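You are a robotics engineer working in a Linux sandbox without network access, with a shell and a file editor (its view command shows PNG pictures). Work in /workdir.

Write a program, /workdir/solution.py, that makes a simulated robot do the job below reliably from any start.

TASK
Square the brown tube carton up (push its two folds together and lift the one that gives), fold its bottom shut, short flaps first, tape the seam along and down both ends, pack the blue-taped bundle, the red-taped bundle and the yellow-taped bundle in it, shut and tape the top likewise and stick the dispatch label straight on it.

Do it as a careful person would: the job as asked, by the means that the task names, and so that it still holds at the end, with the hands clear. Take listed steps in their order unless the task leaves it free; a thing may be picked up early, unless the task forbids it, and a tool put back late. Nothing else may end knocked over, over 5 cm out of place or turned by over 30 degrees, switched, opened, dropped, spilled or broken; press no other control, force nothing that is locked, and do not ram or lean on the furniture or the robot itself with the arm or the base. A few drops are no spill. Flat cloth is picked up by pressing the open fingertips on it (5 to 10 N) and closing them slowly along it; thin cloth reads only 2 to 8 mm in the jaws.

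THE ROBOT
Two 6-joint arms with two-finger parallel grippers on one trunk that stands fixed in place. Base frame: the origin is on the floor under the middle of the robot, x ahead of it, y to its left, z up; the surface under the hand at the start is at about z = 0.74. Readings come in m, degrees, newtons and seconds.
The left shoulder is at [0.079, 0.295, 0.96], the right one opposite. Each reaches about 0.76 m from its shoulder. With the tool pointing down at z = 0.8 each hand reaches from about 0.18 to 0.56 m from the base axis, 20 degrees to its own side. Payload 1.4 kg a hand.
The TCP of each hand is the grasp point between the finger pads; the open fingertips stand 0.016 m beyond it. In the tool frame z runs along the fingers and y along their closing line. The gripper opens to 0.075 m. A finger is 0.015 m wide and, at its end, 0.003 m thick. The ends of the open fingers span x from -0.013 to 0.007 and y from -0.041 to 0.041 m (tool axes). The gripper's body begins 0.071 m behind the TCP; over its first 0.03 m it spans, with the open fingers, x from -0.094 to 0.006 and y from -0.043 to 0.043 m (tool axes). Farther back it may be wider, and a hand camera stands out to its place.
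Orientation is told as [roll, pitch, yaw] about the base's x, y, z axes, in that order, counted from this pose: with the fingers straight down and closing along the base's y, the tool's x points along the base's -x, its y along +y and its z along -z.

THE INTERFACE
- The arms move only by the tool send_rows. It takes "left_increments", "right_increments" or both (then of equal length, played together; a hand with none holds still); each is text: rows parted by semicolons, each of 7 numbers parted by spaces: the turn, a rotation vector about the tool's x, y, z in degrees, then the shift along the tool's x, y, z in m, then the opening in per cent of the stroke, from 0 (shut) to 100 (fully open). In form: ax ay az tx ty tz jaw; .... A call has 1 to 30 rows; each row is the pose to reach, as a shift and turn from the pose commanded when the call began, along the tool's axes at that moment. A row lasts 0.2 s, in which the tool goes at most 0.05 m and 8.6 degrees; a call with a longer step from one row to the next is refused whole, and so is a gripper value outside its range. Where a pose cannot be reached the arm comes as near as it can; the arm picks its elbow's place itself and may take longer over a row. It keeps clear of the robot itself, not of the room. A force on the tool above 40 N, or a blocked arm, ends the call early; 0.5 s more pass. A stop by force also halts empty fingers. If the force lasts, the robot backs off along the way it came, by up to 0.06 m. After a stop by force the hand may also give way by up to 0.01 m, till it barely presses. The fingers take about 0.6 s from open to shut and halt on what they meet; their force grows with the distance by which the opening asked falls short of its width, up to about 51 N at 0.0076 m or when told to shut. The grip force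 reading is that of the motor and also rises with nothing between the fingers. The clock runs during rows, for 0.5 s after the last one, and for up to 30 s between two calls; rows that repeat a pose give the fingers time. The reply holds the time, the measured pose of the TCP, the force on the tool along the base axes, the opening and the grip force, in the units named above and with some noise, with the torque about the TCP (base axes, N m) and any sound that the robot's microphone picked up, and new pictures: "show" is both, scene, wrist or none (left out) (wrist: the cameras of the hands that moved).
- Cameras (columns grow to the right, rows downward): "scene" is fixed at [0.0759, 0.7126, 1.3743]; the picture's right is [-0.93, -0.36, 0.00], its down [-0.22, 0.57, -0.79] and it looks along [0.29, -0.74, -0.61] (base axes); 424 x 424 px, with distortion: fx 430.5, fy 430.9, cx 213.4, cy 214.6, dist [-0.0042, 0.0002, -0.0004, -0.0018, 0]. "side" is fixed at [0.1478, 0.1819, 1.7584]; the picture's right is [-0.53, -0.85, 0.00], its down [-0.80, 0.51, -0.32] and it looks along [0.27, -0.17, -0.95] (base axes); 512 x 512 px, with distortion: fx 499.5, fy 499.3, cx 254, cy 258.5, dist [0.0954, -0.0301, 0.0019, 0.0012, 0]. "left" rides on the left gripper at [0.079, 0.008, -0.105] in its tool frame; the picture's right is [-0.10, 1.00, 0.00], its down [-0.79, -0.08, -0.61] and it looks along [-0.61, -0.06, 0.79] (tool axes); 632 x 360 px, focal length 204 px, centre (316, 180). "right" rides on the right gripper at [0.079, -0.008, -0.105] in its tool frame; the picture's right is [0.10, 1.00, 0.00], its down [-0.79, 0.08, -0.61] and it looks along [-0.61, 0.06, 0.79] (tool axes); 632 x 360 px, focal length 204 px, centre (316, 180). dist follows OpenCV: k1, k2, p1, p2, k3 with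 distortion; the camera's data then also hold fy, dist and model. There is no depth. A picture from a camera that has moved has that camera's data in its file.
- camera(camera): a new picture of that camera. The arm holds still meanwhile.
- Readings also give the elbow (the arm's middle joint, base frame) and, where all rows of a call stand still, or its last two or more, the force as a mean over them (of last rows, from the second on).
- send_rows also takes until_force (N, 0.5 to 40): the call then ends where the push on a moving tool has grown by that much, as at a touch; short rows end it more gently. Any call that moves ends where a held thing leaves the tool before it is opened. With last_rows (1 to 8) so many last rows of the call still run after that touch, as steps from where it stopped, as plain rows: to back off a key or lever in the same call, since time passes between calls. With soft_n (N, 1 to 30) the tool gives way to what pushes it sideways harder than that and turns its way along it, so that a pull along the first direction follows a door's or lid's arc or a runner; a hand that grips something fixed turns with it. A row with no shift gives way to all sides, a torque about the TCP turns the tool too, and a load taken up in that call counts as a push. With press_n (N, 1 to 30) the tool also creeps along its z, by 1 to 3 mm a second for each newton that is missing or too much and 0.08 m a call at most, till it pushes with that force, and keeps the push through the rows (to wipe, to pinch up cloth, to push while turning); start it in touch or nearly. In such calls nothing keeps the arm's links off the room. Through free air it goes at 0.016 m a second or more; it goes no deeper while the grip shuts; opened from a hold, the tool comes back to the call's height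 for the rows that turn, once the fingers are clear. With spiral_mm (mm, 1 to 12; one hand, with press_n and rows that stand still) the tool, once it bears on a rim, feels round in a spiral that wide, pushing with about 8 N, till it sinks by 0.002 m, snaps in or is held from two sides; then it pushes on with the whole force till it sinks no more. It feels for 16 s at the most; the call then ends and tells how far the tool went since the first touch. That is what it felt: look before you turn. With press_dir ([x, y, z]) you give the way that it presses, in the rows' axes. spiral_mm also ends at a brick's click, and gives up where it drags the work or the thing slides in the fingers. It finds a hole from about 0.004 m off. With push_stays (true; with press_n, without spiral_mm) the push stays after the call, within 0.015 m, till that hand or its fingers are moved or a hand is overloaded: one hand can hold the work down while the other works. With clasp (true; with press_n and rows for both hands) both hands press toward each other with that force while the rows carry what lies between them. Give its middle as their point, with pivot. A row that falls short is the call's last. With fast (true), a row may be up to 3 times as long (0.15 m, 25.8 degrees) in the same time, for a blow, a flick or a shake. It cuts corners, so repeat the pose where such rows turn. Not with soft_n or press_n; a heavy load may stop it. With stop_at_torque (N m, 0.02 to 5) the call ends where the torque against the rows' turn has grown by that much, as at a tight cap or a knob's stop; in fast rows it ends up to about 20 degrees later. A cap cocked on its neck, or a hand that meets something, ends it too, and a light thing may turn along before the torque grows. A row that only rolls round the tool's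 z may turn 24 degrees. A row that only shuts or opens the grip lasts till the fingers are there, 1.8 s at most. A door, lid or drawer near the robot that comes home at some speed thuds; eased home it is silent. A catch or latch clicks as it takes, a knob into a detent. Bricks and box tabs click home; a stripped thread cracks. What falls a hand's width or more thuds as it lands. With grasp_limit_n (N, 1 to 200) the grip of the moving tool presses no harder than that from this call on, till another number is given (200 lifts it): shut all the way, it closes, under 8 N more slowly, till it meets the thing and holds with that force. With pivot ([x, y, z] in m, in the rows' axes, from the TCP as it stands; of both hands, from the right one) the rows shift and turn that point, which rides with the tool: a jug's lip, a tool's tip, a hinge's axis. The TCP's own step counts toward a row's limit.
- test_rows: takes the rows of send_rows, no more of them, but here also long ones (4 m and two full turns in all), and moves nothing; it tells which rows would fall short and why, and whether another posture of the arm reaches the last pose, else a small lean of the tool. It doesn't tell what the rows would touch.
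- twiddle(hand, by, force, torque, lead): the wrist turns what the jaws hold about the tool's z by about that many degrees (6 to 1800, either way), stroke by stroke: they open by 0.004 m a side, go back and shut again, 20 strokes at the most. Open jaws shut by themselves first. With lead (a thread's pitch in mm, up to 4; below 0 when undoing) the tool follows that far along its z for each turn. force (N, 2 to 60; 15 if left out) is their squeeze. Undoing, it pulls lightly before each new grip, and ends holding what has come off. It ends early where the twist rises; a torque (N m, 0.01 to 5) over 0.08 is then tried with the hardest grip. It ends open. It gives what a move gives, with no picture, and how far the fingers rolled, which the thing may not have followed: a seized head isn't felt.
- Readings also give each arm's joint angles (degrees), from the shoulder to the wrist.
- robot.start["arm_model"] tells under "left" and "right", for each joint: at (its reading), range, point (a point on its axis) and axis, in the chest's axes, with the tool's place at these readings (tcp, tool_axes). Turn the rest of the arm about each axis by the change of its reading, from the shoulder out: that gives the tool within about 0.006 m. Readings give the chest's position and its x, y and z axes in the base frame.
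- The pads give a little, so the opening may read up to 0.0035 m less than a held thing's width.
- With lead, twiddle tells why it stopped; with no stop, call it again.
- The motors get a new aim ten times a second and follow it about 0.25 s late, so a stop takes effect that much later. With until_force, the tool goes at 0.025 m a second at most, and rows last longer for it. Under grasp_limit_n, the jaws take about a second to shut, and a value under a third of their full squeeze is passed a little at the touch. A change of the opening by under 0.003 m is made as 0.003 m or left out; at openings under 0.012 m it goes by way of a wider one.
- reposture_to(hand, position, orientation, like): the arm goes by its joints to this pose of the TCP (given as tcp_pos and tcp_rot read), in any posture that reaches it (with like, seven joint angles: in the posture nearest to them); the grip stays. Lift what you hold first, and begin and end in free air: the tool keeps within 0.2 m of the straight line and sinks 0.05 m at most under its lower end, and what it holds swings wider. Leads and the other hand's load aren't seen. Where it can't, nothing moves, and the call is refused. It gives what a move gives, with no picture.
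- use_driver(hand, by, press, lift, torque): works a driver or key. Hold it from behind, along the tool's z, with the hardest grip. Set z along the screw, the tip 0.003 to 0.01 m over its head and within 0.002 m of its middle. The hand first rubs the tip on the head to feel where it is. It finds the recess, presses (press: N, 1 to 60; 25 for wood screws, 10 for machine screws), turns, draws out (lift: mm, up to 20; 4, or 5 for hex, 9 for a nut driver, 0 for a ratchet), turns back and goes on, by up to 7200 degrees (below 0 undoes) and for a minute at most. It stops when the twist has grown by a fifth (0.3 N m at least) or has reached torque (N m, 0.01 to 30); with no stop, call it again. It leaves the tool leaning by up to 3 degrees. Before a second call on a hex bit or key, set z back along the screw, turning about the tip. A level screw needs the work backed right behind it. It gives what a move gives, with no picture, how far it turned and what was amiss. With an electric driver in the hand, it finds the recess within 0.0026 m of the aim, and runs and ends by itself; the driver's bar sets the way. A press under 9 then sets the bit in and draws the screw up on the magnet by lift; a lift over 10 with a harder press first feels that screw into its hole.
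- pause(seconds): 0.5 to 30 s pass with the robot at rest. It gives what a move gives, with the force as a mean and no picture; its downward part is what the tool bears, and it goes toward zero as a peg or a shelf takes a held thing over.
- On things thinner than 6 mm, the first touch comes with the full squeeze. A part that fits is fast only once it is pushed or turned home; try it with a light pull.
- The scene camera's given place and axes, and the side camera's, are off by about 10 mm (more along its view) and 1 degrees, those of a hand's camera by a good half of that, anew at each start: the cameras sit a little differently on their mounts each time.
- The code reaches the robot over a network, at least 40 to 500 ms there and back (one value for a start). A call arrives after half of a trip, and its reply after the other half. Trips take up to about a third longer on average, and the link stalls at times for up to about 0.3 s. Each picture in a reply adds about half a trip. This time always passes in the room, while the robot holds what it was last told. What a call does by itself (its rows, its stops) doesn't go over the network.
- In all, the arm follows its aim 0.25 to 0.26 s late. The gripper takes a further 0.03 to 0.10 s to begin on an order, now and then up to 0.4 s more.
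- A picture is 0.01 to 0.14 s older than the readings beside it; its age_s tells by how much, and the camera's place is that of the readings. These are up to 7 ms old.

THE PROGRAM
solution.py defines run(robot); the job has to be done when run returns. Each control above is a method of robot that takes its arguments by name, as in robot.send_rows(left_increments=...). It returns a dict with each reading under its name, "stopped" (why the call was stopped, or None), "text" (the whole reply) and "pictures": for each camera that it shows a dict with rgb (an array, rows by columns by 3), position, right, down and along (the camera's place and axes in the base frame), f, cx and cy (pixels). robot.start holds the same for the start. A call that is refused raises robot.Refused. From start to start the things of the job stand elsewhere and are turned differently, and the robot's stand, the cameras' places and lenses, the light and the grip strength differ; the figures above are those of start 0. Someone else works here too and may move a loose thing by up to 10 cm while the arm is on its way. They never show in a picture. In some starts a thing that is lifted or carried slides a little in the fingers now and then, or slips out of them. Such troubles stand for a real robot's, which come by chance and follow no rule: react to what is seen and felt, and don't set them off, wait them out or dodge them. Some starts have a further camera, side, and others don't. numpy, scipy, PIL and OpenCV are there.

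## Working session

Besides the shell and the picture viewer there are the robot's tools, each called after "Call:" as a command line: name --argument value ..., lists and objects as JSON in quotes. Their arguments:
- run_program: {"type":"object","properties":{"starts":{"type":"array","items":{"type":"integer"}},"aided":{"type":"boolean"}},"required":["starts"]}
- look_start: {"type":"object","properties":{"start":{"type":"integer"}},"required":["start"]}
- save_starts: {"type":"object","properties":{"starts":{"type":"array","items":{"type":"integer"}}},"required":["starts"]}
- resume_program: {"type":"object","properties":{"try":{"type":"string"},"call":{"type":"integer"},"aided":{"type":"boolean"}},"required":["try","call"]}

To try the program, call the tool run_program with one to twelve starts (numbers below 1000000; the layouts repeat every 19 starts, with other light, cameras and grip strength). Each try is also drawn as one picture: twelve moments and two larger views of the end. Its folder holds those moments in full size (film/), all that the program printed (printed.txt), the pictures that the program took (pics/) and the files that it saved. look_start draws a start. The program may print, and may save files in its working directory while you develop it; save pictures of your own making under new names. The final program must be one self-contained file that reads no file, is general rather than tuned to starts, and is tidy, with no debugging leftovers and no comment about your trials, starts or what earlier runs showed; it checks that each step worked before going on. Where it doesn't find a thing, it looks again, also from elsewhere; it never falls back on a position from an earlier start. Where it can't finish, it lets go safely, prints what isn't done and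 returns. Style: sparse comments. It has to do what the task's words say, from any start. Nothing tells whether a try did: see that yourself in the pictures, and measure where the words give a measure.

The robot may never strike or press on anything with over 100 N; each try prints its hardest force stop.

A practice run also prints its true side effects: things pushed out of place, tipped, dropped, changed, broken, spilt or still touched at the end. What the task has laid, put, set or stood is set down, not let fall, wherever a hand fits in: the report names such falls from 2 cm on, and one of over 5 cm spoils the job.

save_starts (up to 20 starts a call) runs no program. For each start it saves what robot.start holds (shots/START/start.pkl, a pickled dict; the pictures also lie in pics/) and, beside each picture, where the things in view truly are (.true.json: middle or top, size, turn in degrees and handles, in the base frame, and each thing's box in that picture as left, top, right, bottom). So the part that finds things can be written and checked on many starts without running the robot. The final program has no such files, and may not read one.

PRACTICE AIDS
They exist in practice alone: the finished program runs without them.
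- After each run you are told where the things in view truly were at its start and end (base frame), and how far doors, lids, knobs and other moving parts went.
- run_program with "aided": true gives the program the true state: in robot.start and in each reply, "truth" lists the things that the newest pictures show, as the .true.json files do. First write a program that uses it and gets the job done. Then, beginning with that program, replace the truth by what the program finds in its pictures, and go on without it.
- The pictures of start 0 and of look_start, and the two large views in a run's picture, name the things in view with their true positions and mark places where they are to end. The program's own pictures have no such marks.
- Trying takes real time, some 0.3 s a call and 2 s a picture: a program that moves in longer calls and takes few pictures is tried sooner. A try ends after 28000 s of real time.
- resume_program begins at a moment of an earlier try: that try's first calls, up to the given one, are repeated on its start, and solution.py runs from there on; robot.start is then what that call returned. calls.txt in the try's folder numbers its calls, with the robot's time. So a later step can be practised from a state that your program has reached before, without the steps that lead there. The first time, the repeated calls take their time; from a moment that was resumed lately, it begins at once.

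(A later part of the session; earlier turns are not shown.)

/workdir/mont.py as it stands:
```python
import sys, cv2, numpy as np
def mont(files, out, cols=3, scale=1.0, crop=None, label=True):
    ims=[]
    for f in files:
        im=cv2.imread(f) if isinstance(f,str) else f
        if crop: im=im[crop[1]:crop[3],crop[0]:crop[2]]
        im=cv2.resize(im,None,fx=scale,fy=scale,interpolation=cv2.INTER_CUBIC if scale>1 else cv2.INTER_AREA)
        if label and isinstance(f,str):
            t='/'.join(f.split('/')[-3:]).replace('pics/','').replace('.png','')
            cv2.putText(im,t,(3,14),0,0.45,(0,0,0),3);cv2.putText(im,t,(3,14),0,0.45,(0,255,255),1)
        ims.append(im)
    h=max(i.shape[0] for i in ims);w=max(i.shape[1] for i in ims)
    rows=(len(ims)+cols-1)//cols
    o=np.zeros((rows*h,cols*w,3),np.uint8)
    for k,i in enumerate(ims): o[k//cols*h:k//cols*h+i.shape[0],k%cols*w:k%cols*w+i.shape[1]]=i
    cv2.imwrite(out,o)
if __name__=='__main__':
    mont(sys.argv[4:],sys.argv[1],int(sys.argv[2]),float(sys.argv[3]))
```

```bash
cd /workdir && cat src/90_packing.py src/95_run.py; ls runs/122_start4/pics | tail -24 | grep png
```

```text
# ---------------------------------------------------------------- turning the carton over

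class Turning(Taping):
    @plan(swing=(-35, 10, 50), left_lean=(25, 50, 70), right_lean=(30, 55, 72))
    def shifting(self, carton, goal, c):
        def tip(hand, at, out=0.0):
            k, R = (3, aim(180 + c.swing, c.left_lean)) if hand == "left" else (1, aim(180, c.right_lean))
            return carton.but(at=at).wall(k) @ with_point(TIP, vec(0.004 + out, 0, -0.025), R)

        jaws, on_way = {"left": 0, "right": 90}, carton.at.blend(goal, column(0, 0.33, 0.66, 1))
        arms = [self.stance(hand, tip(hand, on_way, column(0.03, 0, 0, 0.03)), jaws[hand]) for hand in HANDS]
        bulk = carton.but(at=carton.at.blend(goal, column(0.33, 0.66, 1))).bulk()
        return SimpleNamespace(ease=least(self.ease(*arms), self.room(bulk), self.support(bulk) + 25), tip=tip,
                               ready={hand: (tip(hand, carton.at, 0.03), jaws[hand]) for hand in HANDS})

    def shift(self, goal):
        """Slides the shut carton along between one fingertip on its far wall and two on its near wall."""
        m = self.prepare(self.shifting, goal)
        at = self.carton.at
        on_way = at.blend(goal, np.array([0, *np.linspace(0, 1, 7), 1]))
        pull = 3.0 * self.carton.sealed * unit(goal.p - at.p) * column(0, *[1] * 7, 0)
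        self.move(0.06, **{hand: m.tip(hand, at, 0.004) for hand in HANDS})
        self.move(0.05, 20, **{hand: pushing(hand, m.tip(hand, on_way), pull + toward(on_way, y=3 if hand == "left" else -3)) for hand in HANDS})
        self.move(0.05, **{hand: [m.tip(hand, goal), m.tip(hand, goal, 0.03)] for hand in HANDS})
        self.place(self.carton.but(at=goal))
        self.review(HANDS, self.carton.but(at=at))

    @plan(swing=(-20, 10, 50), left_lean=(50, 65, 78), camera=EITHER, right_lean=(40, 55, 68))
    def toppling(self, carton, c):
        foot = carton.wall(3).along(CARD / 2, 0, -carton.height)

        def left(angle, height, out=0.0):
            return with_point(TIP, foot.turned(ry(angle)) @ vec(out, 0, height), foot.R @ aim(180 + c.swing, c.left_lean, 90 * sign(c.camera)))

        def right(angle, out=0.0):
            return with_point(TIP, foot.turned(ry(angle)) @ vec(-0.167 - out, 0, 0.155), foot.R @ ry(0.3 * angle) @ aim(0, c.right_lean))

        lying = Lying(carton.at.turned(rz(180)).along(y=0.2), 90, OPEN, True)
        lefts = left(column(0, 20, 45, 80, 82), column(0.045, 0.045, 0.15, 0.155, 0.24), column(0.03, 0, 0, 0, 0))
        ease = least(self.ease(self.stance("left", lefts), self.stance("right", right(column(0, 20, 45, 45, 45), column(0.03, 0, 0, 0, 0)), 90)),
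                     self.room(Box(foot, (-0.17, -0.125, 0), (0.185, 0.125, 0.17))), self.room(Box(foot, (-0.1, -0.125, 0.1), (0.12, 0.125, 0.25))),
                     self.support(Box(foot, (0, -0.11, 0), (0.185, 0.11, 0))) + 5)
        return SimpleNamespace(ease=ease, left=left, right=right, lying=lying, ready={"left": (left(0, 0.045, 0.03), 0), "right": (right(0, 0.03), 90)})

    def topple(self):
        """The right hand tips the carton over; the left first stops its foot, then catches it and lets it down."""
        m, upright = self.prepare(self.toppling), self.carton
        first = vec(0, 5, 10, 15, 20)
        self.move(0.05, left=m.left(0, 0.045, 0.003), right=m.right(0, 0.004))
        self.move(0.05, left=m.left(first, 0.045), right=m.right(first))
        self.move(0.12, left=[m.left(20, 0.045, 0.02), m.left(45, 0.15)])
        self.move(0.05, right=m.right(vec(25, 30, 35, 40, 45)))
        self.move(0.06, left=[m.left(vec(55, 65), 0.15), m.left(vec(72, 80), 0.155), m.left(82, 0.24)])
        self.place(m.lying)
        self.review(HANDS, upright)

    def lay_down(self):
        def uses(carton):
            return [(self.toppling, carton), (self.grasping, Lying(carton.at.turned(rz(180)).along(y=0.2), 90, OPEN, True), "right")]

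        if self.well_placed(uses, 10, self.shifting, self.shift, x=(0.3, 0.43, 0.6), y=(-0.32, -0.13, 0.1), yaw=(140, 178, 215)):
            self.topple()

    def turn_over(self):
        self.persist(lambda: isinstance(self.carton, Lying), self.lay_down)


# ---------------------------------------------------------------- packing

# The hand's way in: along and across the carton, its height over the table, its tilt across and its share of the lean.
WAY_IN = np.array([(-0.015, 0, 0.265, 0, 1), (-0.015, 0, 0.225, 0, 1), (0.004, 0, 0.215, 0, 0.75), (0.002, 0, 0.185, 0, 0), (0, 0, 0.13, 0, 0),
                   (0, 0.02, 0.09, 8, 0), (0, 0.044, 0.055, 17, 0), (0, 0.044, 0.036, 17, 0)])


class Packing(Turning):
    @plan(lean=(10, 20, 24))
    def packing(self, carton, c):
        def put(slot, along, across, height, tilt, share):
            return carton.at @ Pose(vec(along, slot * across, height), rx(slot * tilt) @ aim(180, share * c.lean))

        arms = [self.stance("left", put(slot, *way.T[..., None])) for slot, way in ((1, WAY_IN[[0, 2, 3, 7]]), (-1, WAY_IN[6:]))]
        return SimpleNamespace(ease=least(*map(self.ease, arms)), put=put, ready={"left": (put(0, *WAY_IN[0]), 0)})

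    def put_in(self, bundle, slot):
        if self.best(self.taking, self.at[bundle.name], bundle, lean=(0, 0, 0)).ease < 5:
            self.park(bundle)
        self.lift(bundle, self.taking, bundle, lean=(0, 0, 0))
        m, meant = self.prepare(self.packing), self.grips[bundle.name]
        self.check_grip(bundle, "left")
        way = (m.put(slot, *WAY_IN.T) @ meant.inv() @ self.grips[bundle.name]).listed()
        self.move(0.06, left=way[:-1])
        self.set_down(bundle, way[-1], 62)
        self.move(0.1, left=[way[-1].along(z=-0.04), m.put(0, 0, 0, vec(0.14, 0.2, 0.245), 0, vec(0, 0.25, 0.75))])
        if not self.shows_inside(bundle):
            self.look_for(bundle)
            raise Trouble("the %s is not in the carton" % bundle.name)
        self.packed.append(bundle.name)

    def shows_inside(self, bundle):
        points = self.carton.at @ vec(*np.meshgrid(np.arange(-0.1, 0.1, 0.005), np.arange(-0.075, 0.076, 0.005)), 0.035)
        return (evidence(self.shoot("left"), bundle.colour, points) > 0.3).sum() > 6

    def pack(self):
        self.packed = []
        for bundle, slot in zip(BUNDLES, (1, -1, 0)):
            self.persist(lambda: bundle.name in self.packed, lambda: self.put_in(bundle, slot))


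# ---------------------------------------------------------------- labelling

LABEL_BALLS = np.array([(x, y, LABEL_HEIGHT - 0.008 - 0.35 * (x + 0.045), 0.016) for x in (-0.02, 0.01, 0.04) for y in (-0.024, 0, 0.024)])
NIPPED = vec(0.012 - LABEL_HALF[0], 0, 0)


class Labelling(Packing):
    @plan(swing=(-35, 0, 35, 8), lean=(58, 70, 80), camera=EITHER, end=EITHER, along=(-0.04, 0, 0.04, 8), pad_yaw=(-180, 0, 180, 0), pad_lean=(5, 35, 65))
    def labelling(self, carton, hand, c):
        place = carton.frame @ Pose(vec(c.along, 0.038, CARD / 2), rz(90 + 90 * sign(c.end)))

        def grip(lean, ahead=0.0, up=0.0):
            return with_point(TIP, NIPPED + vec(ahead, 0, up), aim(c.swing, lean, 90 * sign(c.camera)))

        def taken(back=0.0, up=0.0):
            return self.at[LABEL.name] @ grip(c.lean, -back, LABEL_HEIGHT + up)

        def laid(ahead, up, slid=Pose()):
            return place @ slid.inv() @ grip(c.lean - 5, ahead - 0.005, up)

        def pad(up):
            return place @ with_point(TIP, vec(0.025, 0, up), aim(c.pad_yaw, c.pad_lean))

        taking = self.stance(hand, taken(column(0.035, 0, 0.04), column(0.01, 0, 0.07)), 35)
        laying = self.stance(hand, laid(column(0.02, 0, -0.04), column(0.09, 0.006, 0.025)))
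        ease = least(self.ease(taking, avoid=[carton.bulk()], without=[LABEL.name]), 10 + laying.gap(carton.bulk(), FINGERS),
                     self.ease(laying, self.stance(OTHER[hand], pad(column(0.11, 0, 0)), 30)))
        return SimpleNamespace(ease=ease, grip=grip, taken=taken, laid=laid, pad=pad, place=place, ready={hand: (taken(0.035, 0.01), 35)})

    def label_shows(self, views, at):
        """The fit of a label that lies flat at about this pose, or None."""
        fit = adjust(lambda v: LABEL.shapes(at @ spot(*v, z=-LABEL_HEIGHT)), (0, 0, 0), (0.01, 0.01, 5), views, (20, 10, 5, 3))
        return fit if fit.share > 0.5 and fit.matched > 20 else None

    def label_in_hand(self, hand, flat):
        """How the drooping label is shifted and turned in the fingers."""
        def sheet(v):
            at = flat @ spot(*v[:3], z=0) @ Pose(NIPPED, ry(v[3]) @ rx(v[4]))
            edges = [at @ vec(x, vec(-1, 1) * LABEL_HALF[1], -v[5] * x * x) for x in np.linspace(-0.012, 0.102, 4)]
            return [("white", [np.vstack(pair) for pair in zip(edges, edges[1:])])]

        other = OTHER[hand]
        self.peer(other, flat.p, slope=(45, 70, 89), distance=(0.17, 0.22, 0.4), avoid=self.wary(0.03))
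        fit = adjust(sheet, (0, 0, 0, 0, 0, 1), (0.004, 0.004, 5, 8, 6, 1), self.views_of_load(hand, other), (20, 10, 5, 3))
        return spot(*fit.values[:3], z=0) if fit.share > 0.6 and fit.matched > 20 else Pose()

    def take_label(self, hand, m):
        self.stand_by(m)
        if not self.check(LABEL, hand):
            return False
        self.exact(**{hand: m.taken()})
        self.grip(hand, 0)
        self.move(0.06, **{hand: m.taken(vec(0.01, 0.04, 0.05), vec(0.015, 0.07, 0.12))})
        self.hold(hand, m.grip(m.c.lean, up=LABEL_HEIGHT), LABEL_BALLS)
        if self.label_shows(self.views_of_load(hand, hand), self.at[LABEL.name].moved(z=LABEL_HEIGHT)):
            self.hold(hand)
            return False
        self.label = "in hand"
        return True

    def lay_label(self, hand, m):
        """One hand lays the label down, far end first, and lets go of it once the other presses on it."""
        other = OTHER[hand]
        self.go(hand, m.laid(0.02, 0.09), 0.15)
        self.grip(other, 30)
        slid = self.label_in_hand(hand, self.tool(hand) @ m.grip(90).inv())
        self.go(other, m.pad(0.11))
        self.inspect(HANDS)
        m = self.suited(self.labelling, self.carton, hand, m.c)
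        self.label = "laid"
        self.hold(hand)
        self.move(0.04, **{hand: m.laid(vec(0.02, 0.017, 0.012, 0.006, 0), vec(0.09, 0.06, 0.04, 0.02, 0.006), slid)})
        self.move(0.06, **{other: [m.pad(0.03), m.pad(0.004), pushing(other, m.pad(0), -5 * UP)]})
        self.grip(hand, 20)
        self.move(0.04, **{hand: m.laid(vec(-0.025, -0.04), vec(0.012, 0.025), slid)})
        self.move(0.06, **{other: [m.pad(0.003), m.pad(0.09)]})
        self.rest(other, hand)

    def advance_label(self):
        carton = self.carton
        if self.label == "laid":
            return self.wipe(carton.frame @ self.label_place)
        if self.label == "on feeder":
            self.labeller = max(HANDS, key=lambda hand: self.best(self.labelling, carton, hand).ease)
        hand, m = self.labeller, self.best(self.labelling, carton, self.labeller, **self.label_grip)
        if self.label == "on feeder" and m.ease < 5:
            for hand in HANDS:
                goal, ease = self.best_spot(lambda at: [(self.labelling, carton.but(at=at), hand), (self.shifting, carton, at)],
                                            x=(0.3, carton.at.p[0], 0.6), y=(-0.3, carton.at.p[1], 0.25), yaw=(100, carton.at.yaw % 360, 200))
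                if ease > m.ease + 5:
                    return self.shift(goal)
        if self.label == "in hand" or self.take_label(self.labeller, m):
            self.label_grip = {name: getattr(m.c, name) for name in ("swing", "lean", "camera")}
            self.label_place = carton.frame.inv() @ m.place
            self.lay_label(self.labeller, m)

    def stick(self):
        self.label, self.label_grip = "on feeder", {}
        self.persist(lambda: self.label == "rubbed down", self.advance_label, 8)
        place = self.carton.frame @ self.label_place
        self.rest("left")
        self.peer("right", place.p, slope=(50, 75, 89), avoid=self.wary(0.03))
        fit = self.label_shows(self.shoot("right", *self.fixed), place)
        if not fit or abs(fit.values[2]) > 8:
            raise Trouble("the label does not lie straight on the carton")

    @plan(turn=(-25, 0, 25), end=EITHER, lean=(-10, 15, 45), hold_at=(-0.1, 0, 0.1, 1), hold_yaw=(-180, 0, 180, 0), hold_lean=(10, 45, 65))
    def wiping(self, carton, hand, place, c):
        def pad(along, up):
            return place @ with_point(TIP, vec(along * sign(c.end), 0, up), aim(90 - 90 * sign(c.end) + c.turn, c.lean))

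        def steady(up):
            return carton.frame @ with_point(TIP, vec(c.hold_at, -0.068, up), aim(c.hold_yaw, c.hold_lean))

        arms = self.stance(hand, pad(column(0.05, 0.05, -0.05), column(0.05, 0, 0)), 75), self.stance(OTHER[hand], steady(column(0.05, 0, 0)))
        return SimpleNamespace(ease=self.ease(*arms), pad=pad, steady=steady, ready={hand: (pad(0.045, 0.05), 25), OTHER[hand]: (steady(0.05), 0)})

    def wipe(self, place):
        """One hand steadies the carton while the other rubs the label down."""
        hand = max(HANDS, key=lambda hand: self.best(self.wiping, self.carton, hand, place).ease)
        other, m = OTHER[hand], self.best(self.wiping, self.carton, hand, place)
        self.stand_by(m)
        self.move(0.08, **{other: [m.steady(0.006), pushing(other, m.steady(0.002), -15 * UP)]})
        for jaw in (25, 70):
            self.move(0.08, jaw={hand: jaw}, **{hand: [m.pad(0.048, 0.015), m.pad(0.048, 0.003)]})
            self.move(0.05, **{hand: [pushing(hand, m.pad(vec(0.048, -0.052), 0), -4 * UP), m.pad(-0.052, 0.015)]})
        self.move(0.08, **{hand: m.pad(0.045, 0.05), other: [m.steady(0.006), m.steady(0.05)]})
        self.label = "rubbed down"

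    def gun_at_home(self):
        far, turned = self.at[GUN.name].gap(self.homes[GUN.name]) if GUN.name in self.homes else (0, 0)
        return far < 0.025 and turned < 12

    def finish(self):
        self.persist(self.gun_at_home, lambda: self.turn_gun(self.homes[GUN.name]))
        self.rest()

    def give_up(self):
        for step in (self.free_hands, self.finish):
            try:
                step()
            except (Trouble, self.robot.Refused):
                pass


# ---------------------------------------------------------------- the job

def run(robot):
    job = Labelling(robot)
    steps = [("find the things", job.survey), ("clear the work place", job.clear_table), ("square the carton up", job.square_up),
             ("stand it bottom up", job.stand_up), ("shut and tape the bottom", job.close), ("turn the carton over", job.turn_over),
             ("stand it top up", lambda: job.stand_up(job.packing)), ("pack the bundles", job.pack), ("shut and tape the top", job.close),
             ("stick the label on", job.stick), ("put the tape gun back", job.finish)]
    for k, (_, step) in enumerate(steps):
        try:
            step()
        except (Trouble, robot.Refused) as trouble:
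            print("Not done: %s. Reason: %s." % ("; ".join(name for name, _ in steps[k:]), trouble))
            return job.give_up()
452_scene.png
453_side.png
484_right.png
485_scene.png
486_side.png
487_left.png
488_scene.png
489_side.png
491_left.png
494_right.png
495_scene.png
496_side.png
```

```bash
cd /workdir && cat exp/look.py && P=runs/122_start4/pics && python3 mont.py v/m.png 2 1.3 $P/491_left.png $P/494_right.png $P/495_scene.png $P/496_side.png; cat src/70_opening.py
```

```text
def ends(self):
    carton = self.carton
    for k, hand in ((0, "left"), (2, "right")):
        wall = carton.wall(k); facing = wall.yaw + 180
        if self.peer(hand, wall @ vec(0, 0, -0.02), (facing - 65, facing, facing + 65, 12), (10, 40, 62, 8), (0.15, 0.22, 0.45), self.wary(0.03)): self.shoot(hand)
    self.shoot(*self.fixed)


# ---------------------------------------------------------------- clearing the table

WORK_PLACE = vec(0.38, -0.08, TABLE)


class Clearing(Planner):
    @plan(facing=EITHER, lean=(-10, 0, 55, 12))
    def taking(self, at, bundle, c):
        grip = with_point(TIP, vec(0, 0, 0.011), aim(90 * (1 - sign(c.facing)), c.lean))
        path = (at @ grip).moved(z=column(0.07, 0))
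        ease = self.ease(self.stance("left", path, bundle.jaw), without=[bundle.name], avoid=self.boxes["carton"])
        return SimpleNamespace(ease=ease + 6, grip=grip, ready={"left": (path.listed()[0], bundle.jaw)})

    def parking(self, at, bundle, grip):
        """How well a place suits a bundle: for the hand, among the other things, and for being away from the work."""
        box, upright = bundle.boxes(at)[0], with_point(TIP, vec(0, 0, 0.011), aim(90 * (1 - sign(grip.R[1, 1]))))
        hands = [self.ease(self.stance("left", (at @ g).moved(z=column(0.07, 0)), bundle.jaw), without=[bundle.name]) for g in (grip, upright)]
        points = box.points((7, 2, 1))
        remote = np.minimum(norm(points - WORK_PLACE) - 0.53, FLAT.boxes(self.carton.at)[0].distance(points) - 0.16).min(-1)
        return 2 * least(*hands), 2 * least(self.room(box, [bundle.name]) - 30, self.support(box) - 15), 400 * np.minimum(remote, 0)

    def parking_place(self, bundle, grip):
        """A better place for a bundle, or None."""
        c = search(lambda c: self.parking(spot(c.x, c.y, c.yaw), bundle, grip), 12, 2,
                   x=(0.2, 0.42, 0.6, 2), y=(0.1, 0.7, 0.75, 2), yaw=(-180, 0, 180, 0))
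        goal = spot(c.x, c.y, c.yaw)
        (hand, _, remote), (*fits, better) = self.parking(self.at[bundle.name], bundle, grip), self.parking(goal, bundle, grip)
        return goal if min(fits) > 0 and (better > remote + 10 or hand < 20) else None

    def park(self, bundle):
        motion = self.best(self.taking, self.at[bundle.name], bundle)
        goal = self.parking_place(bundle, motion.grip)
        if goal:
            self.lift(bundle, self.taking, bundle, facing=motion.c.facing)
            self.lay(bundle, goal)

    def clear_table(self):
        self.place(Lying(self.at["carton"], 2))
        waiting = sorted(BUNDLES, key=lambda bundle: norm(self.at[bundle.name].p - self.carton.at.p))

        def park_next():
            self.park(waiting[-1])
            waiting.pop()

        self.persist(lambda: not waiting, park_next, 8)


# ---------------------------------------------------------------- squaring the carton up

FOLD, HINGE, FLAP_EDGE = vec(-0.123, 0, 0.002), vec(0.12, 0, 0.003), 0.1305


def toward(at, x=0.0, y=0.0, z=0.0):
    return act(at.R, vec(x, y, z))


def on_wall(at, angle, radius, out=0.0, along=0.0):
    """A place on the rising wall of the lying carton."""
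    return at @ (HINGE + vec(radius * cos(angle) + out * sin(angle), along, radius * sin(angle) - out * cos(angle)))


def pinch(flap, along, radius, facing, lean):
    return with_point(TIP, flap @ vec(0, along, radius), flap.R @ aim(90 * facing, lean))


class Opening(Clearing):
    cracked, pin_height = False, 0.0055

    @plan(left_along=(-0.04, 0, 0.04, 1), left_yaw=(-60, 45, 150, 1), left_lean=(0, 15, 45),
          right_along=(-0.04, 0, 0.04, 1), right_yaw=(30, 135, 240, 1), right_lean=(0, 15, 45))
    def sliding(self, carton, goal, c):
        at = carton.at.blend(goal, column(0, 0.25, 0.5, 0.75, 1))
        grips = {"left": with_point(TIP, vec(-0.085, c.left_along, 0.008), aim(c.left_yaw, c.left_lean)),
                 "right": with_point(TIP, vec(0.105, c.right_along, 0.011), aim(c.right_yaw, c.right_lean))}
        ease = least(self.ease(*[self.stance(hand, at @ grips[hand]) for hand in HANDS]), 15 + self.room(FLAT.boxes(carton.at.blend(goal, column(0.25, 0.5, 0.75)))[0]))
        return SimpleNamespace(ease=ease, tips={hand: at @ grips[hand] for hand in HANDS},
                               ready={hand: ((carton.at @ grips[hand]).moved(z=0.04), 0) for hand in HANDS})

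    def slide(self, goal):
        """Both hands press on the flat carton and draw it along."""
        m, self.cracked = self.prepare(self.sliding, goal), False
        ends = {hand: m.tips[hand].listed() for hand in HANDS}
        self.move(0.05, **{hand: [ends[hand][0].moved(z=0.005), pushing(hand, ends[hand][0], -4 * UP)] for hand in HANDS})
        drag = {hand: 2.2 * unit(ends[hand][-1].p - ends[hand][0].p) for hand in HANDS}
        self.move(0.05, 15, **{hand: pushing(hand, m.tips[hand], drag[hand] - 4 * UP) for hand in HANDS})
        self.move(0.06, **{hand: [ends[hand][-1], ends[hand][-1].moved(z=0.05)] for hand in HANDS})
        self.place(self.carton.but(at=goal))
        self.review(HANDS)

    @plan(end=EITHER, pin_at=(-0.07, 0.005, 0.01), pin_turn=(-36, 0, 36, 3), pin_tilt=(7, 9, 10), camera=EITHER, swing=(-30, 0, 30), lean=(36, 44, 54))
    def cracking(self, carton, c):
        at, end, camera = carton.at, sign(c.end), sign(c.camera)
        R = at.R @ rx(-end * c.pin_tilt) @ aim(90 * end + c.pin_turn)
        pin = with_point(vec(0.007, 0, 0.016), at @ vec(c.pin_at, end * FLAP_EDGE, 0), R)
        out = toward(at, y=end)
        finger = TIP - vec(0, camera * 0.2 * STROKE, 0)
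        R = at.R @ aim(180 + c.swing, c.lean, 90 * camera)
        angles = column(1, 3, 6, 10, 15, 20, 25, 30)
        lift = with_point(finger, on_wall(at, angles, 0.148, along=end * 0.103) - 0.002 * UP, R)
        inward = np.minimum(angles, 4)
        force = toward(at, -inward * cos(angles) - 2 * sin(angles), 0, 2 * cos(angles) - inward * sin(angles))
        beside = with_point(finger, on_wall(at, column(0, 0, 15, 30), column(0.195, 0.14, 0.14, 0.14), along=end * 0.103), R)
        risen = carton.but(corner=30)
        left = self.stance("left", Pose(pin.p + out * column(0.015, -0.012, -0.012, -0.012)[..., None], pin.R))
        ease = least(self.ease(left, self.stance("right", beside, 40)), self.ease(left, touch=risen.boxes()) + 8,
                     self.room(Box(at, (-0.124, -0.131, 0), (0.284, 0.131, 0.1))), 15 + self.support(Box(at, (-0.12, -0.07, 0), (0.12, 0.07, 0))))
        start = with_point(finger, at @ vec(0.295, end * 0.103, 0.001), R)
        return SimpleNamespace(ease=ease, pin=pin, out=out, lift=lift, force=force, finger=finger, start=start,
                               ready={"left": (Pose(pin.p + 0.012 * out + 0.035 * UP, pin.R), 0), "right": (start.moved(z=0.03), 40)})

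    def crack(self):
        """The left fingertip pins the rim of the lower flap, which stands out a little, while the right lifts the fold."""
        m = self.prepare(self.cracking)
        outside = Pose(m.pin.p + 0.01 * m.out, m.pin.R)
        higher = self.feel_table(left=outside, right=m.start)
        level, near = outside.moved(z=higher["left"] + self.pin_height), vec(0.004, 0.004, 0.0012)
        self.exact(near, left=level, right=m.start.moved(z=higher["right"] + 0.0035))
        for inward in (0.007, 0.013, 0.019):
            self.exact(near, left=Pose(level.p - inward * m.out, level.R))
        pinned = Pose(self.tool("left").p - 0.003 * UP, m.pin.R)
        pushed = m.out * min(0.0, (pinned.p - m.pin.p) @ m.out + 0.004)
        self.move(0.04, left=pushing("left", pinned.moved(z=-0.002), -3 * UP - 0.3 * m.out))
        rim = self.tool("left").p[2] - outside.p[2] - higher["left"]
        self.pin_height += -0.0015 if rim > 0.005 else 0.0008
        if rim > 0.005:
            self.move(0.05, left=[pinned, m.ready["left"][0]])
            raise Trouble("the fingertip has missed the flap's rim")
        self.move(0.05, left=pushing("left", pinned, -11 * UP - 0.5 * m.out))
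        for inward in (0.012, 0.024):
            self.exact(near, right=m.start.moved(*pushed + toward(self.carton.at, -inward, 0, higher["right"] + 0.0025)))
        self.move(0.03, right=pushing("right", m.lift.moved(*pushed + higher["right"] * UP), m.force, m.finger))
        self.move(0.05, left=[pinned, Pose(pinned.p + 0.015 * m.out + 0.012 * UP, pinned.R), m.ready["left"][0].moved(z=0.03)])
        at = self.carton.at.moved(*pushed)
        away = toward(at, 1)
        top = self.tool("right")
        self.move(0.05, right=[Pose(top.p + 0.03 * away - 0.035 * UP, top.R), m.start.moved(z=0.012), m.start.moved(z=0.05)])
        self.place(self.carton.but(at=at, corner=6))
        self.cracked = True
        self.review(HANDS)

    @plan(left_tilt=(-25, 0, 25), left_camera=EITHER, right_tilt=(-25, 0, 25), right_camera=EITHER, lean=(8, 15, 28))
    def squaring(self, carton, c):
        at = carton.at

        def left(angle, out=0.0):
            R = at.R @ rx(c.left_tilt) @ aim(0, np.interp(angle, (50, 100), (31, 58)), 90 * sign(c.left_camera))
            return with_point(TIP, at @ (FOLD - vec(out, 0, 0)), R)

        R = at.R @ rx(c.right_tilt) @ aim(180, c.lean, 90 * sign(c.right_camera))

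        def right(angle, out=0.0):
            low, high = on_wall(at, angle, WIDTH) + toward(at, 0.004, 0, -0.01), on_wall(at, angle, 0.146, 0.006)
            return with_point(TIP, low + np.clip((np.asarray(angle)[..., None] - 80) / 15, 0, 1) * (high - low) + toward(at, out), R)

        def top(angle, inward=0.03):
            return with_point(TIP, on_wall(at, angle, WIDTH) + toward(at, -inward, 0, 0.005), R)

        angles, outs = column(5, 30, 60, 90, 115), column(0.02, 0, 0, 0, 0)
        ease = least(self.ease(self.stance("left", left(angles, outs)), self.stance("right", right(angles, outs))),
                     self.ease(self.stance("left", left(115, 0.07).moved(z=0.01))), self.ease(self.stance("right", top(135))),
                     self.room(Box(at, (-0.124, -0.131, 0), (0.28, 0.131, 0.1))), self.room(Box(at, (-0.24, -0.131, 0.05), (0.2, 0.131, 0.167))))
        angle = np.maximum(carton.corner, 5)
        return SimpleNamespace(ease=ease, left=left, right=right, top=top,
                               ready={"left": (left(angle, 0.018).moved(z=0.03), 0), "right": (right(angle, 0.02).moved(z=0.03), 0)})

    def square(self):
        """The hands push the two folds together while the right one rises; bent well past square, the tube stays so."""
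        m = self.prepare(self.squaring)
        at, first = self.carton.at, max(self.carton.corner, 5)
        self.exact(0.002, left=m.left(first, 0.006).moved(z=0.006), right=m.right(first, 0.008))
        self.move(0.05, left=pushing("left", m.left(first, 0.006), -6 * UP))
        at = at.along(-0.006)
        m = self.squaring(self.carton.but(at=at), m.c)
        angles = column(first, first, *np.arange(first, 90, 5), 90, 95, 100, 105, 110, 115, 118)
        push = np.interp(angles, (15, 20, 30, 35, 45, 50, 70, 80, 90, 95), (12, 8, 8, 6, 6, 4, 4, 3, 3, 1.5))
        push[:2] *= column(0.25, 0.65)
        right = m.right(angles)
        line = unit(at @ FOLD - right @ TIP) * push[..., None]
        line = np.where(angles[..., None] > 90, toward(at, -push, 0, -np.interp(angles, (95, 115), (0, 1.5))), line + 0.5 * UP)
        backing = -line * vec(0.8, 0.8, 0) - UP * np.interp(angles, (30, 80), (6, 2))[..., None]
        lefts, rights = pushing("left", m.left(angles), backing).listed(), pushing("right", right, line).listed()
        half, self.cracked = max(3, int((angles < 48).sum())), False
        self.move(0.04, left=lefts[:half], right=rights[:half])
        between = (self.tool("right") @ TIP - self.tool("left") @ TIP) - (right.listed()[half - 1] @ TIP - at @ FOLD)
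        if between @ toward(at, 1) > 0.025:
            self.move(0.05, left=[*lefts[half - 1::-1], m.ready["left"][0]], right=[*rights[half - 1::-1], m.right(first, 0.03), m.right(first, 0.03).moved(z=0.03)])
            raise Trouble("the tube has stayed flat")
        self.move(0.04, left=lefts[half:], right=rights[half:])
        self.move(0.04, right=[pushing("right", m.top(118, -0.006).moved(z=0.012), toward(at, -1)), m.top(118, 0.01).moved(z=0.012),
                               pushing("right", m.top(116, 0.03), -4 * UP)])
        self.move(0.1, left=m.left(115, 0.09).moved(z=0.01))
        self.place(self.carton.but(at=at, corner=135))
        self.rest("left")
        down = column(4, 4, 4, 4, 5, 5, 2.5, 2, 1.5, 0)
        angles = column(120, 125, 130, 135, 135, 135, 125, 115, 105, 95)
        self.move(0.05, right=[pushing("right", m.top(angles), toward(at, 0, 0, -down)), m.top(95).moved(z=0.05)])
        self.place(self.carton.but(corner=88))
        self.review(HANDS, *self.guesses())

    def open_up(self):
        x, y, yaw = *self.carton.at.p[:2], self.carton.at.yaw
        begun = self.carton.corner > 15 or self.cracked

        def uses(carton):
            return [(self.squaring, carton)] + ([] if begun else [(self.cracking, carton), (self.grasping, carton.but(corner=88), "right")])

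        if self.well_placed(uses, -6 if begun else 12, self.sliding, self.slide, x=(0.25, x, 0.6), y=(-0.25, y, 0.35), yaw=(yaw - 50, yaw, yaw + 50)):
            self.square() if begun else self.crack()

    def square_up(self):
        self.persist(lambda: self.carton.corner > 68, self.open_up, 10)

    # ------------------------------------------------------------ standing it up

    def upper_pinch(self, carton, bend, c):
        return pinch(carton.flap(1, -bend), c.along, FLAP - 0.035, sign(c.facing), c.lean)

    @plan(facing=EITHER, lean=(-20, 25, 70, 2), along=(-0.06, 0, 0.06, 2), bend=(5, 15, 25))
    def grasping(self, carton, hand, c):
        first = self.upper_pinch(carton, c.bend, c)
        arm = self.stance(hand, first.along(z=column(-0.05, 0)), 70)
        ease = least(self.ease(arm, touch=[carton.leaf(1, -c.bend)]), 8 + self.ease(arm, avoid=[carton.leaf(k) for k in (0, 2, 3)]))
        return SimpleNamespace(ease=ease, first=first)

    @plan(**grasping.ranges, last=(70, 85, 90))
    def standing(self, carton, hand, goal, c):
        goal = goal.turned(rz(180.0 * (np.abs(wrap(goal.yaw - carton.at.yaw - 30)) > 90)))
        grasp = self.grasping(carton, hand, c)
        grip, half = carton.frame.inv() @ self.upper_pinch(carton, 0, c), CARD + WIDTH / 2 * sin(carton.corner)
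        foot, end = (carton.frame @ Pose((0, -half, -carton.height), rx(-90))), goal.along(y=-half)

        def tilted(foot, tilt):
            return foot @ Pose(R=rx(90 - tilt)) @ Pose((0, half, carton.height))

        share = column(*np.linspace(0, 1, 7))
        frames = tilted(foot.blend(end, share).moved(z=0.03), c.bend + share * (c.last - 5 - c.bend))
        tilts = c.last - 10 + column(0, 0.5, 1) * (100 - c.last)
        hinge = carton.frame.inv() @ carton.flap(1, 0)
        landing = tilted(end, tilts) @ hinge.turned(ry(-(tilts - np.minimum(tilts, c.last)))) @ (hinge.inv() @ grip)
        final = tilted(end, 90) @ hinge.turned(ry(c.last - 90)) @ (hinge.inv() @ grip)
        bulk = Box(frames, (-0.13, -half, -carton.height), (0.13, half, FLAP))
        ease = least(grasp.ease, self.ease(self.stance(hand, frames @ grip)), self.ease(self.stance(hand, landing)), self.room(bulk),
                     25 + self.support(Carton(goal).bulk()), self.ease(self.stance(hand, final.along(z=-0.05), 50)))
        return SimpleNamespace(ease=ease, first=grasp.first, carry=frames @ grip, landing=landing, final=final,
                               ready={hand: (grasp.first.along(z=-0.055), 70)})

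    def stand(self, hand, goal):
        """Pinches the upper flap, swings the carton upright just clear of the table, and sets it down."""
        m = self.prepare(self.standing, hand, goal)
        lying = self.carton
        self.move(0.05, **{hand: m.first.moved(z=-0.012)})
        self.move(0.05, jaw={hand: 0}, **{hand: [m.first] * 3})
        if not 0.001 < self.width(hand) < 0.006:
            self.grip(hand, 60)
            raise Trouble("the flap is not in the fingers")
        upright = Carton(goal, min(lying.corner, 90), OPEN, lying.sealed)
        try:
            self.move(0.08, 25, **{hand: pushing(hand, m.carry, UP)})
            self.move(0.05, **{hand: m.landing})
            self.grip(hand, 50)
            self.move(0.06, **{hand: m.final.along(z=-0.05)})
        except Trouble:
            self.withdraw()
        self.place(upright)
        self.review([hand], lying)
```

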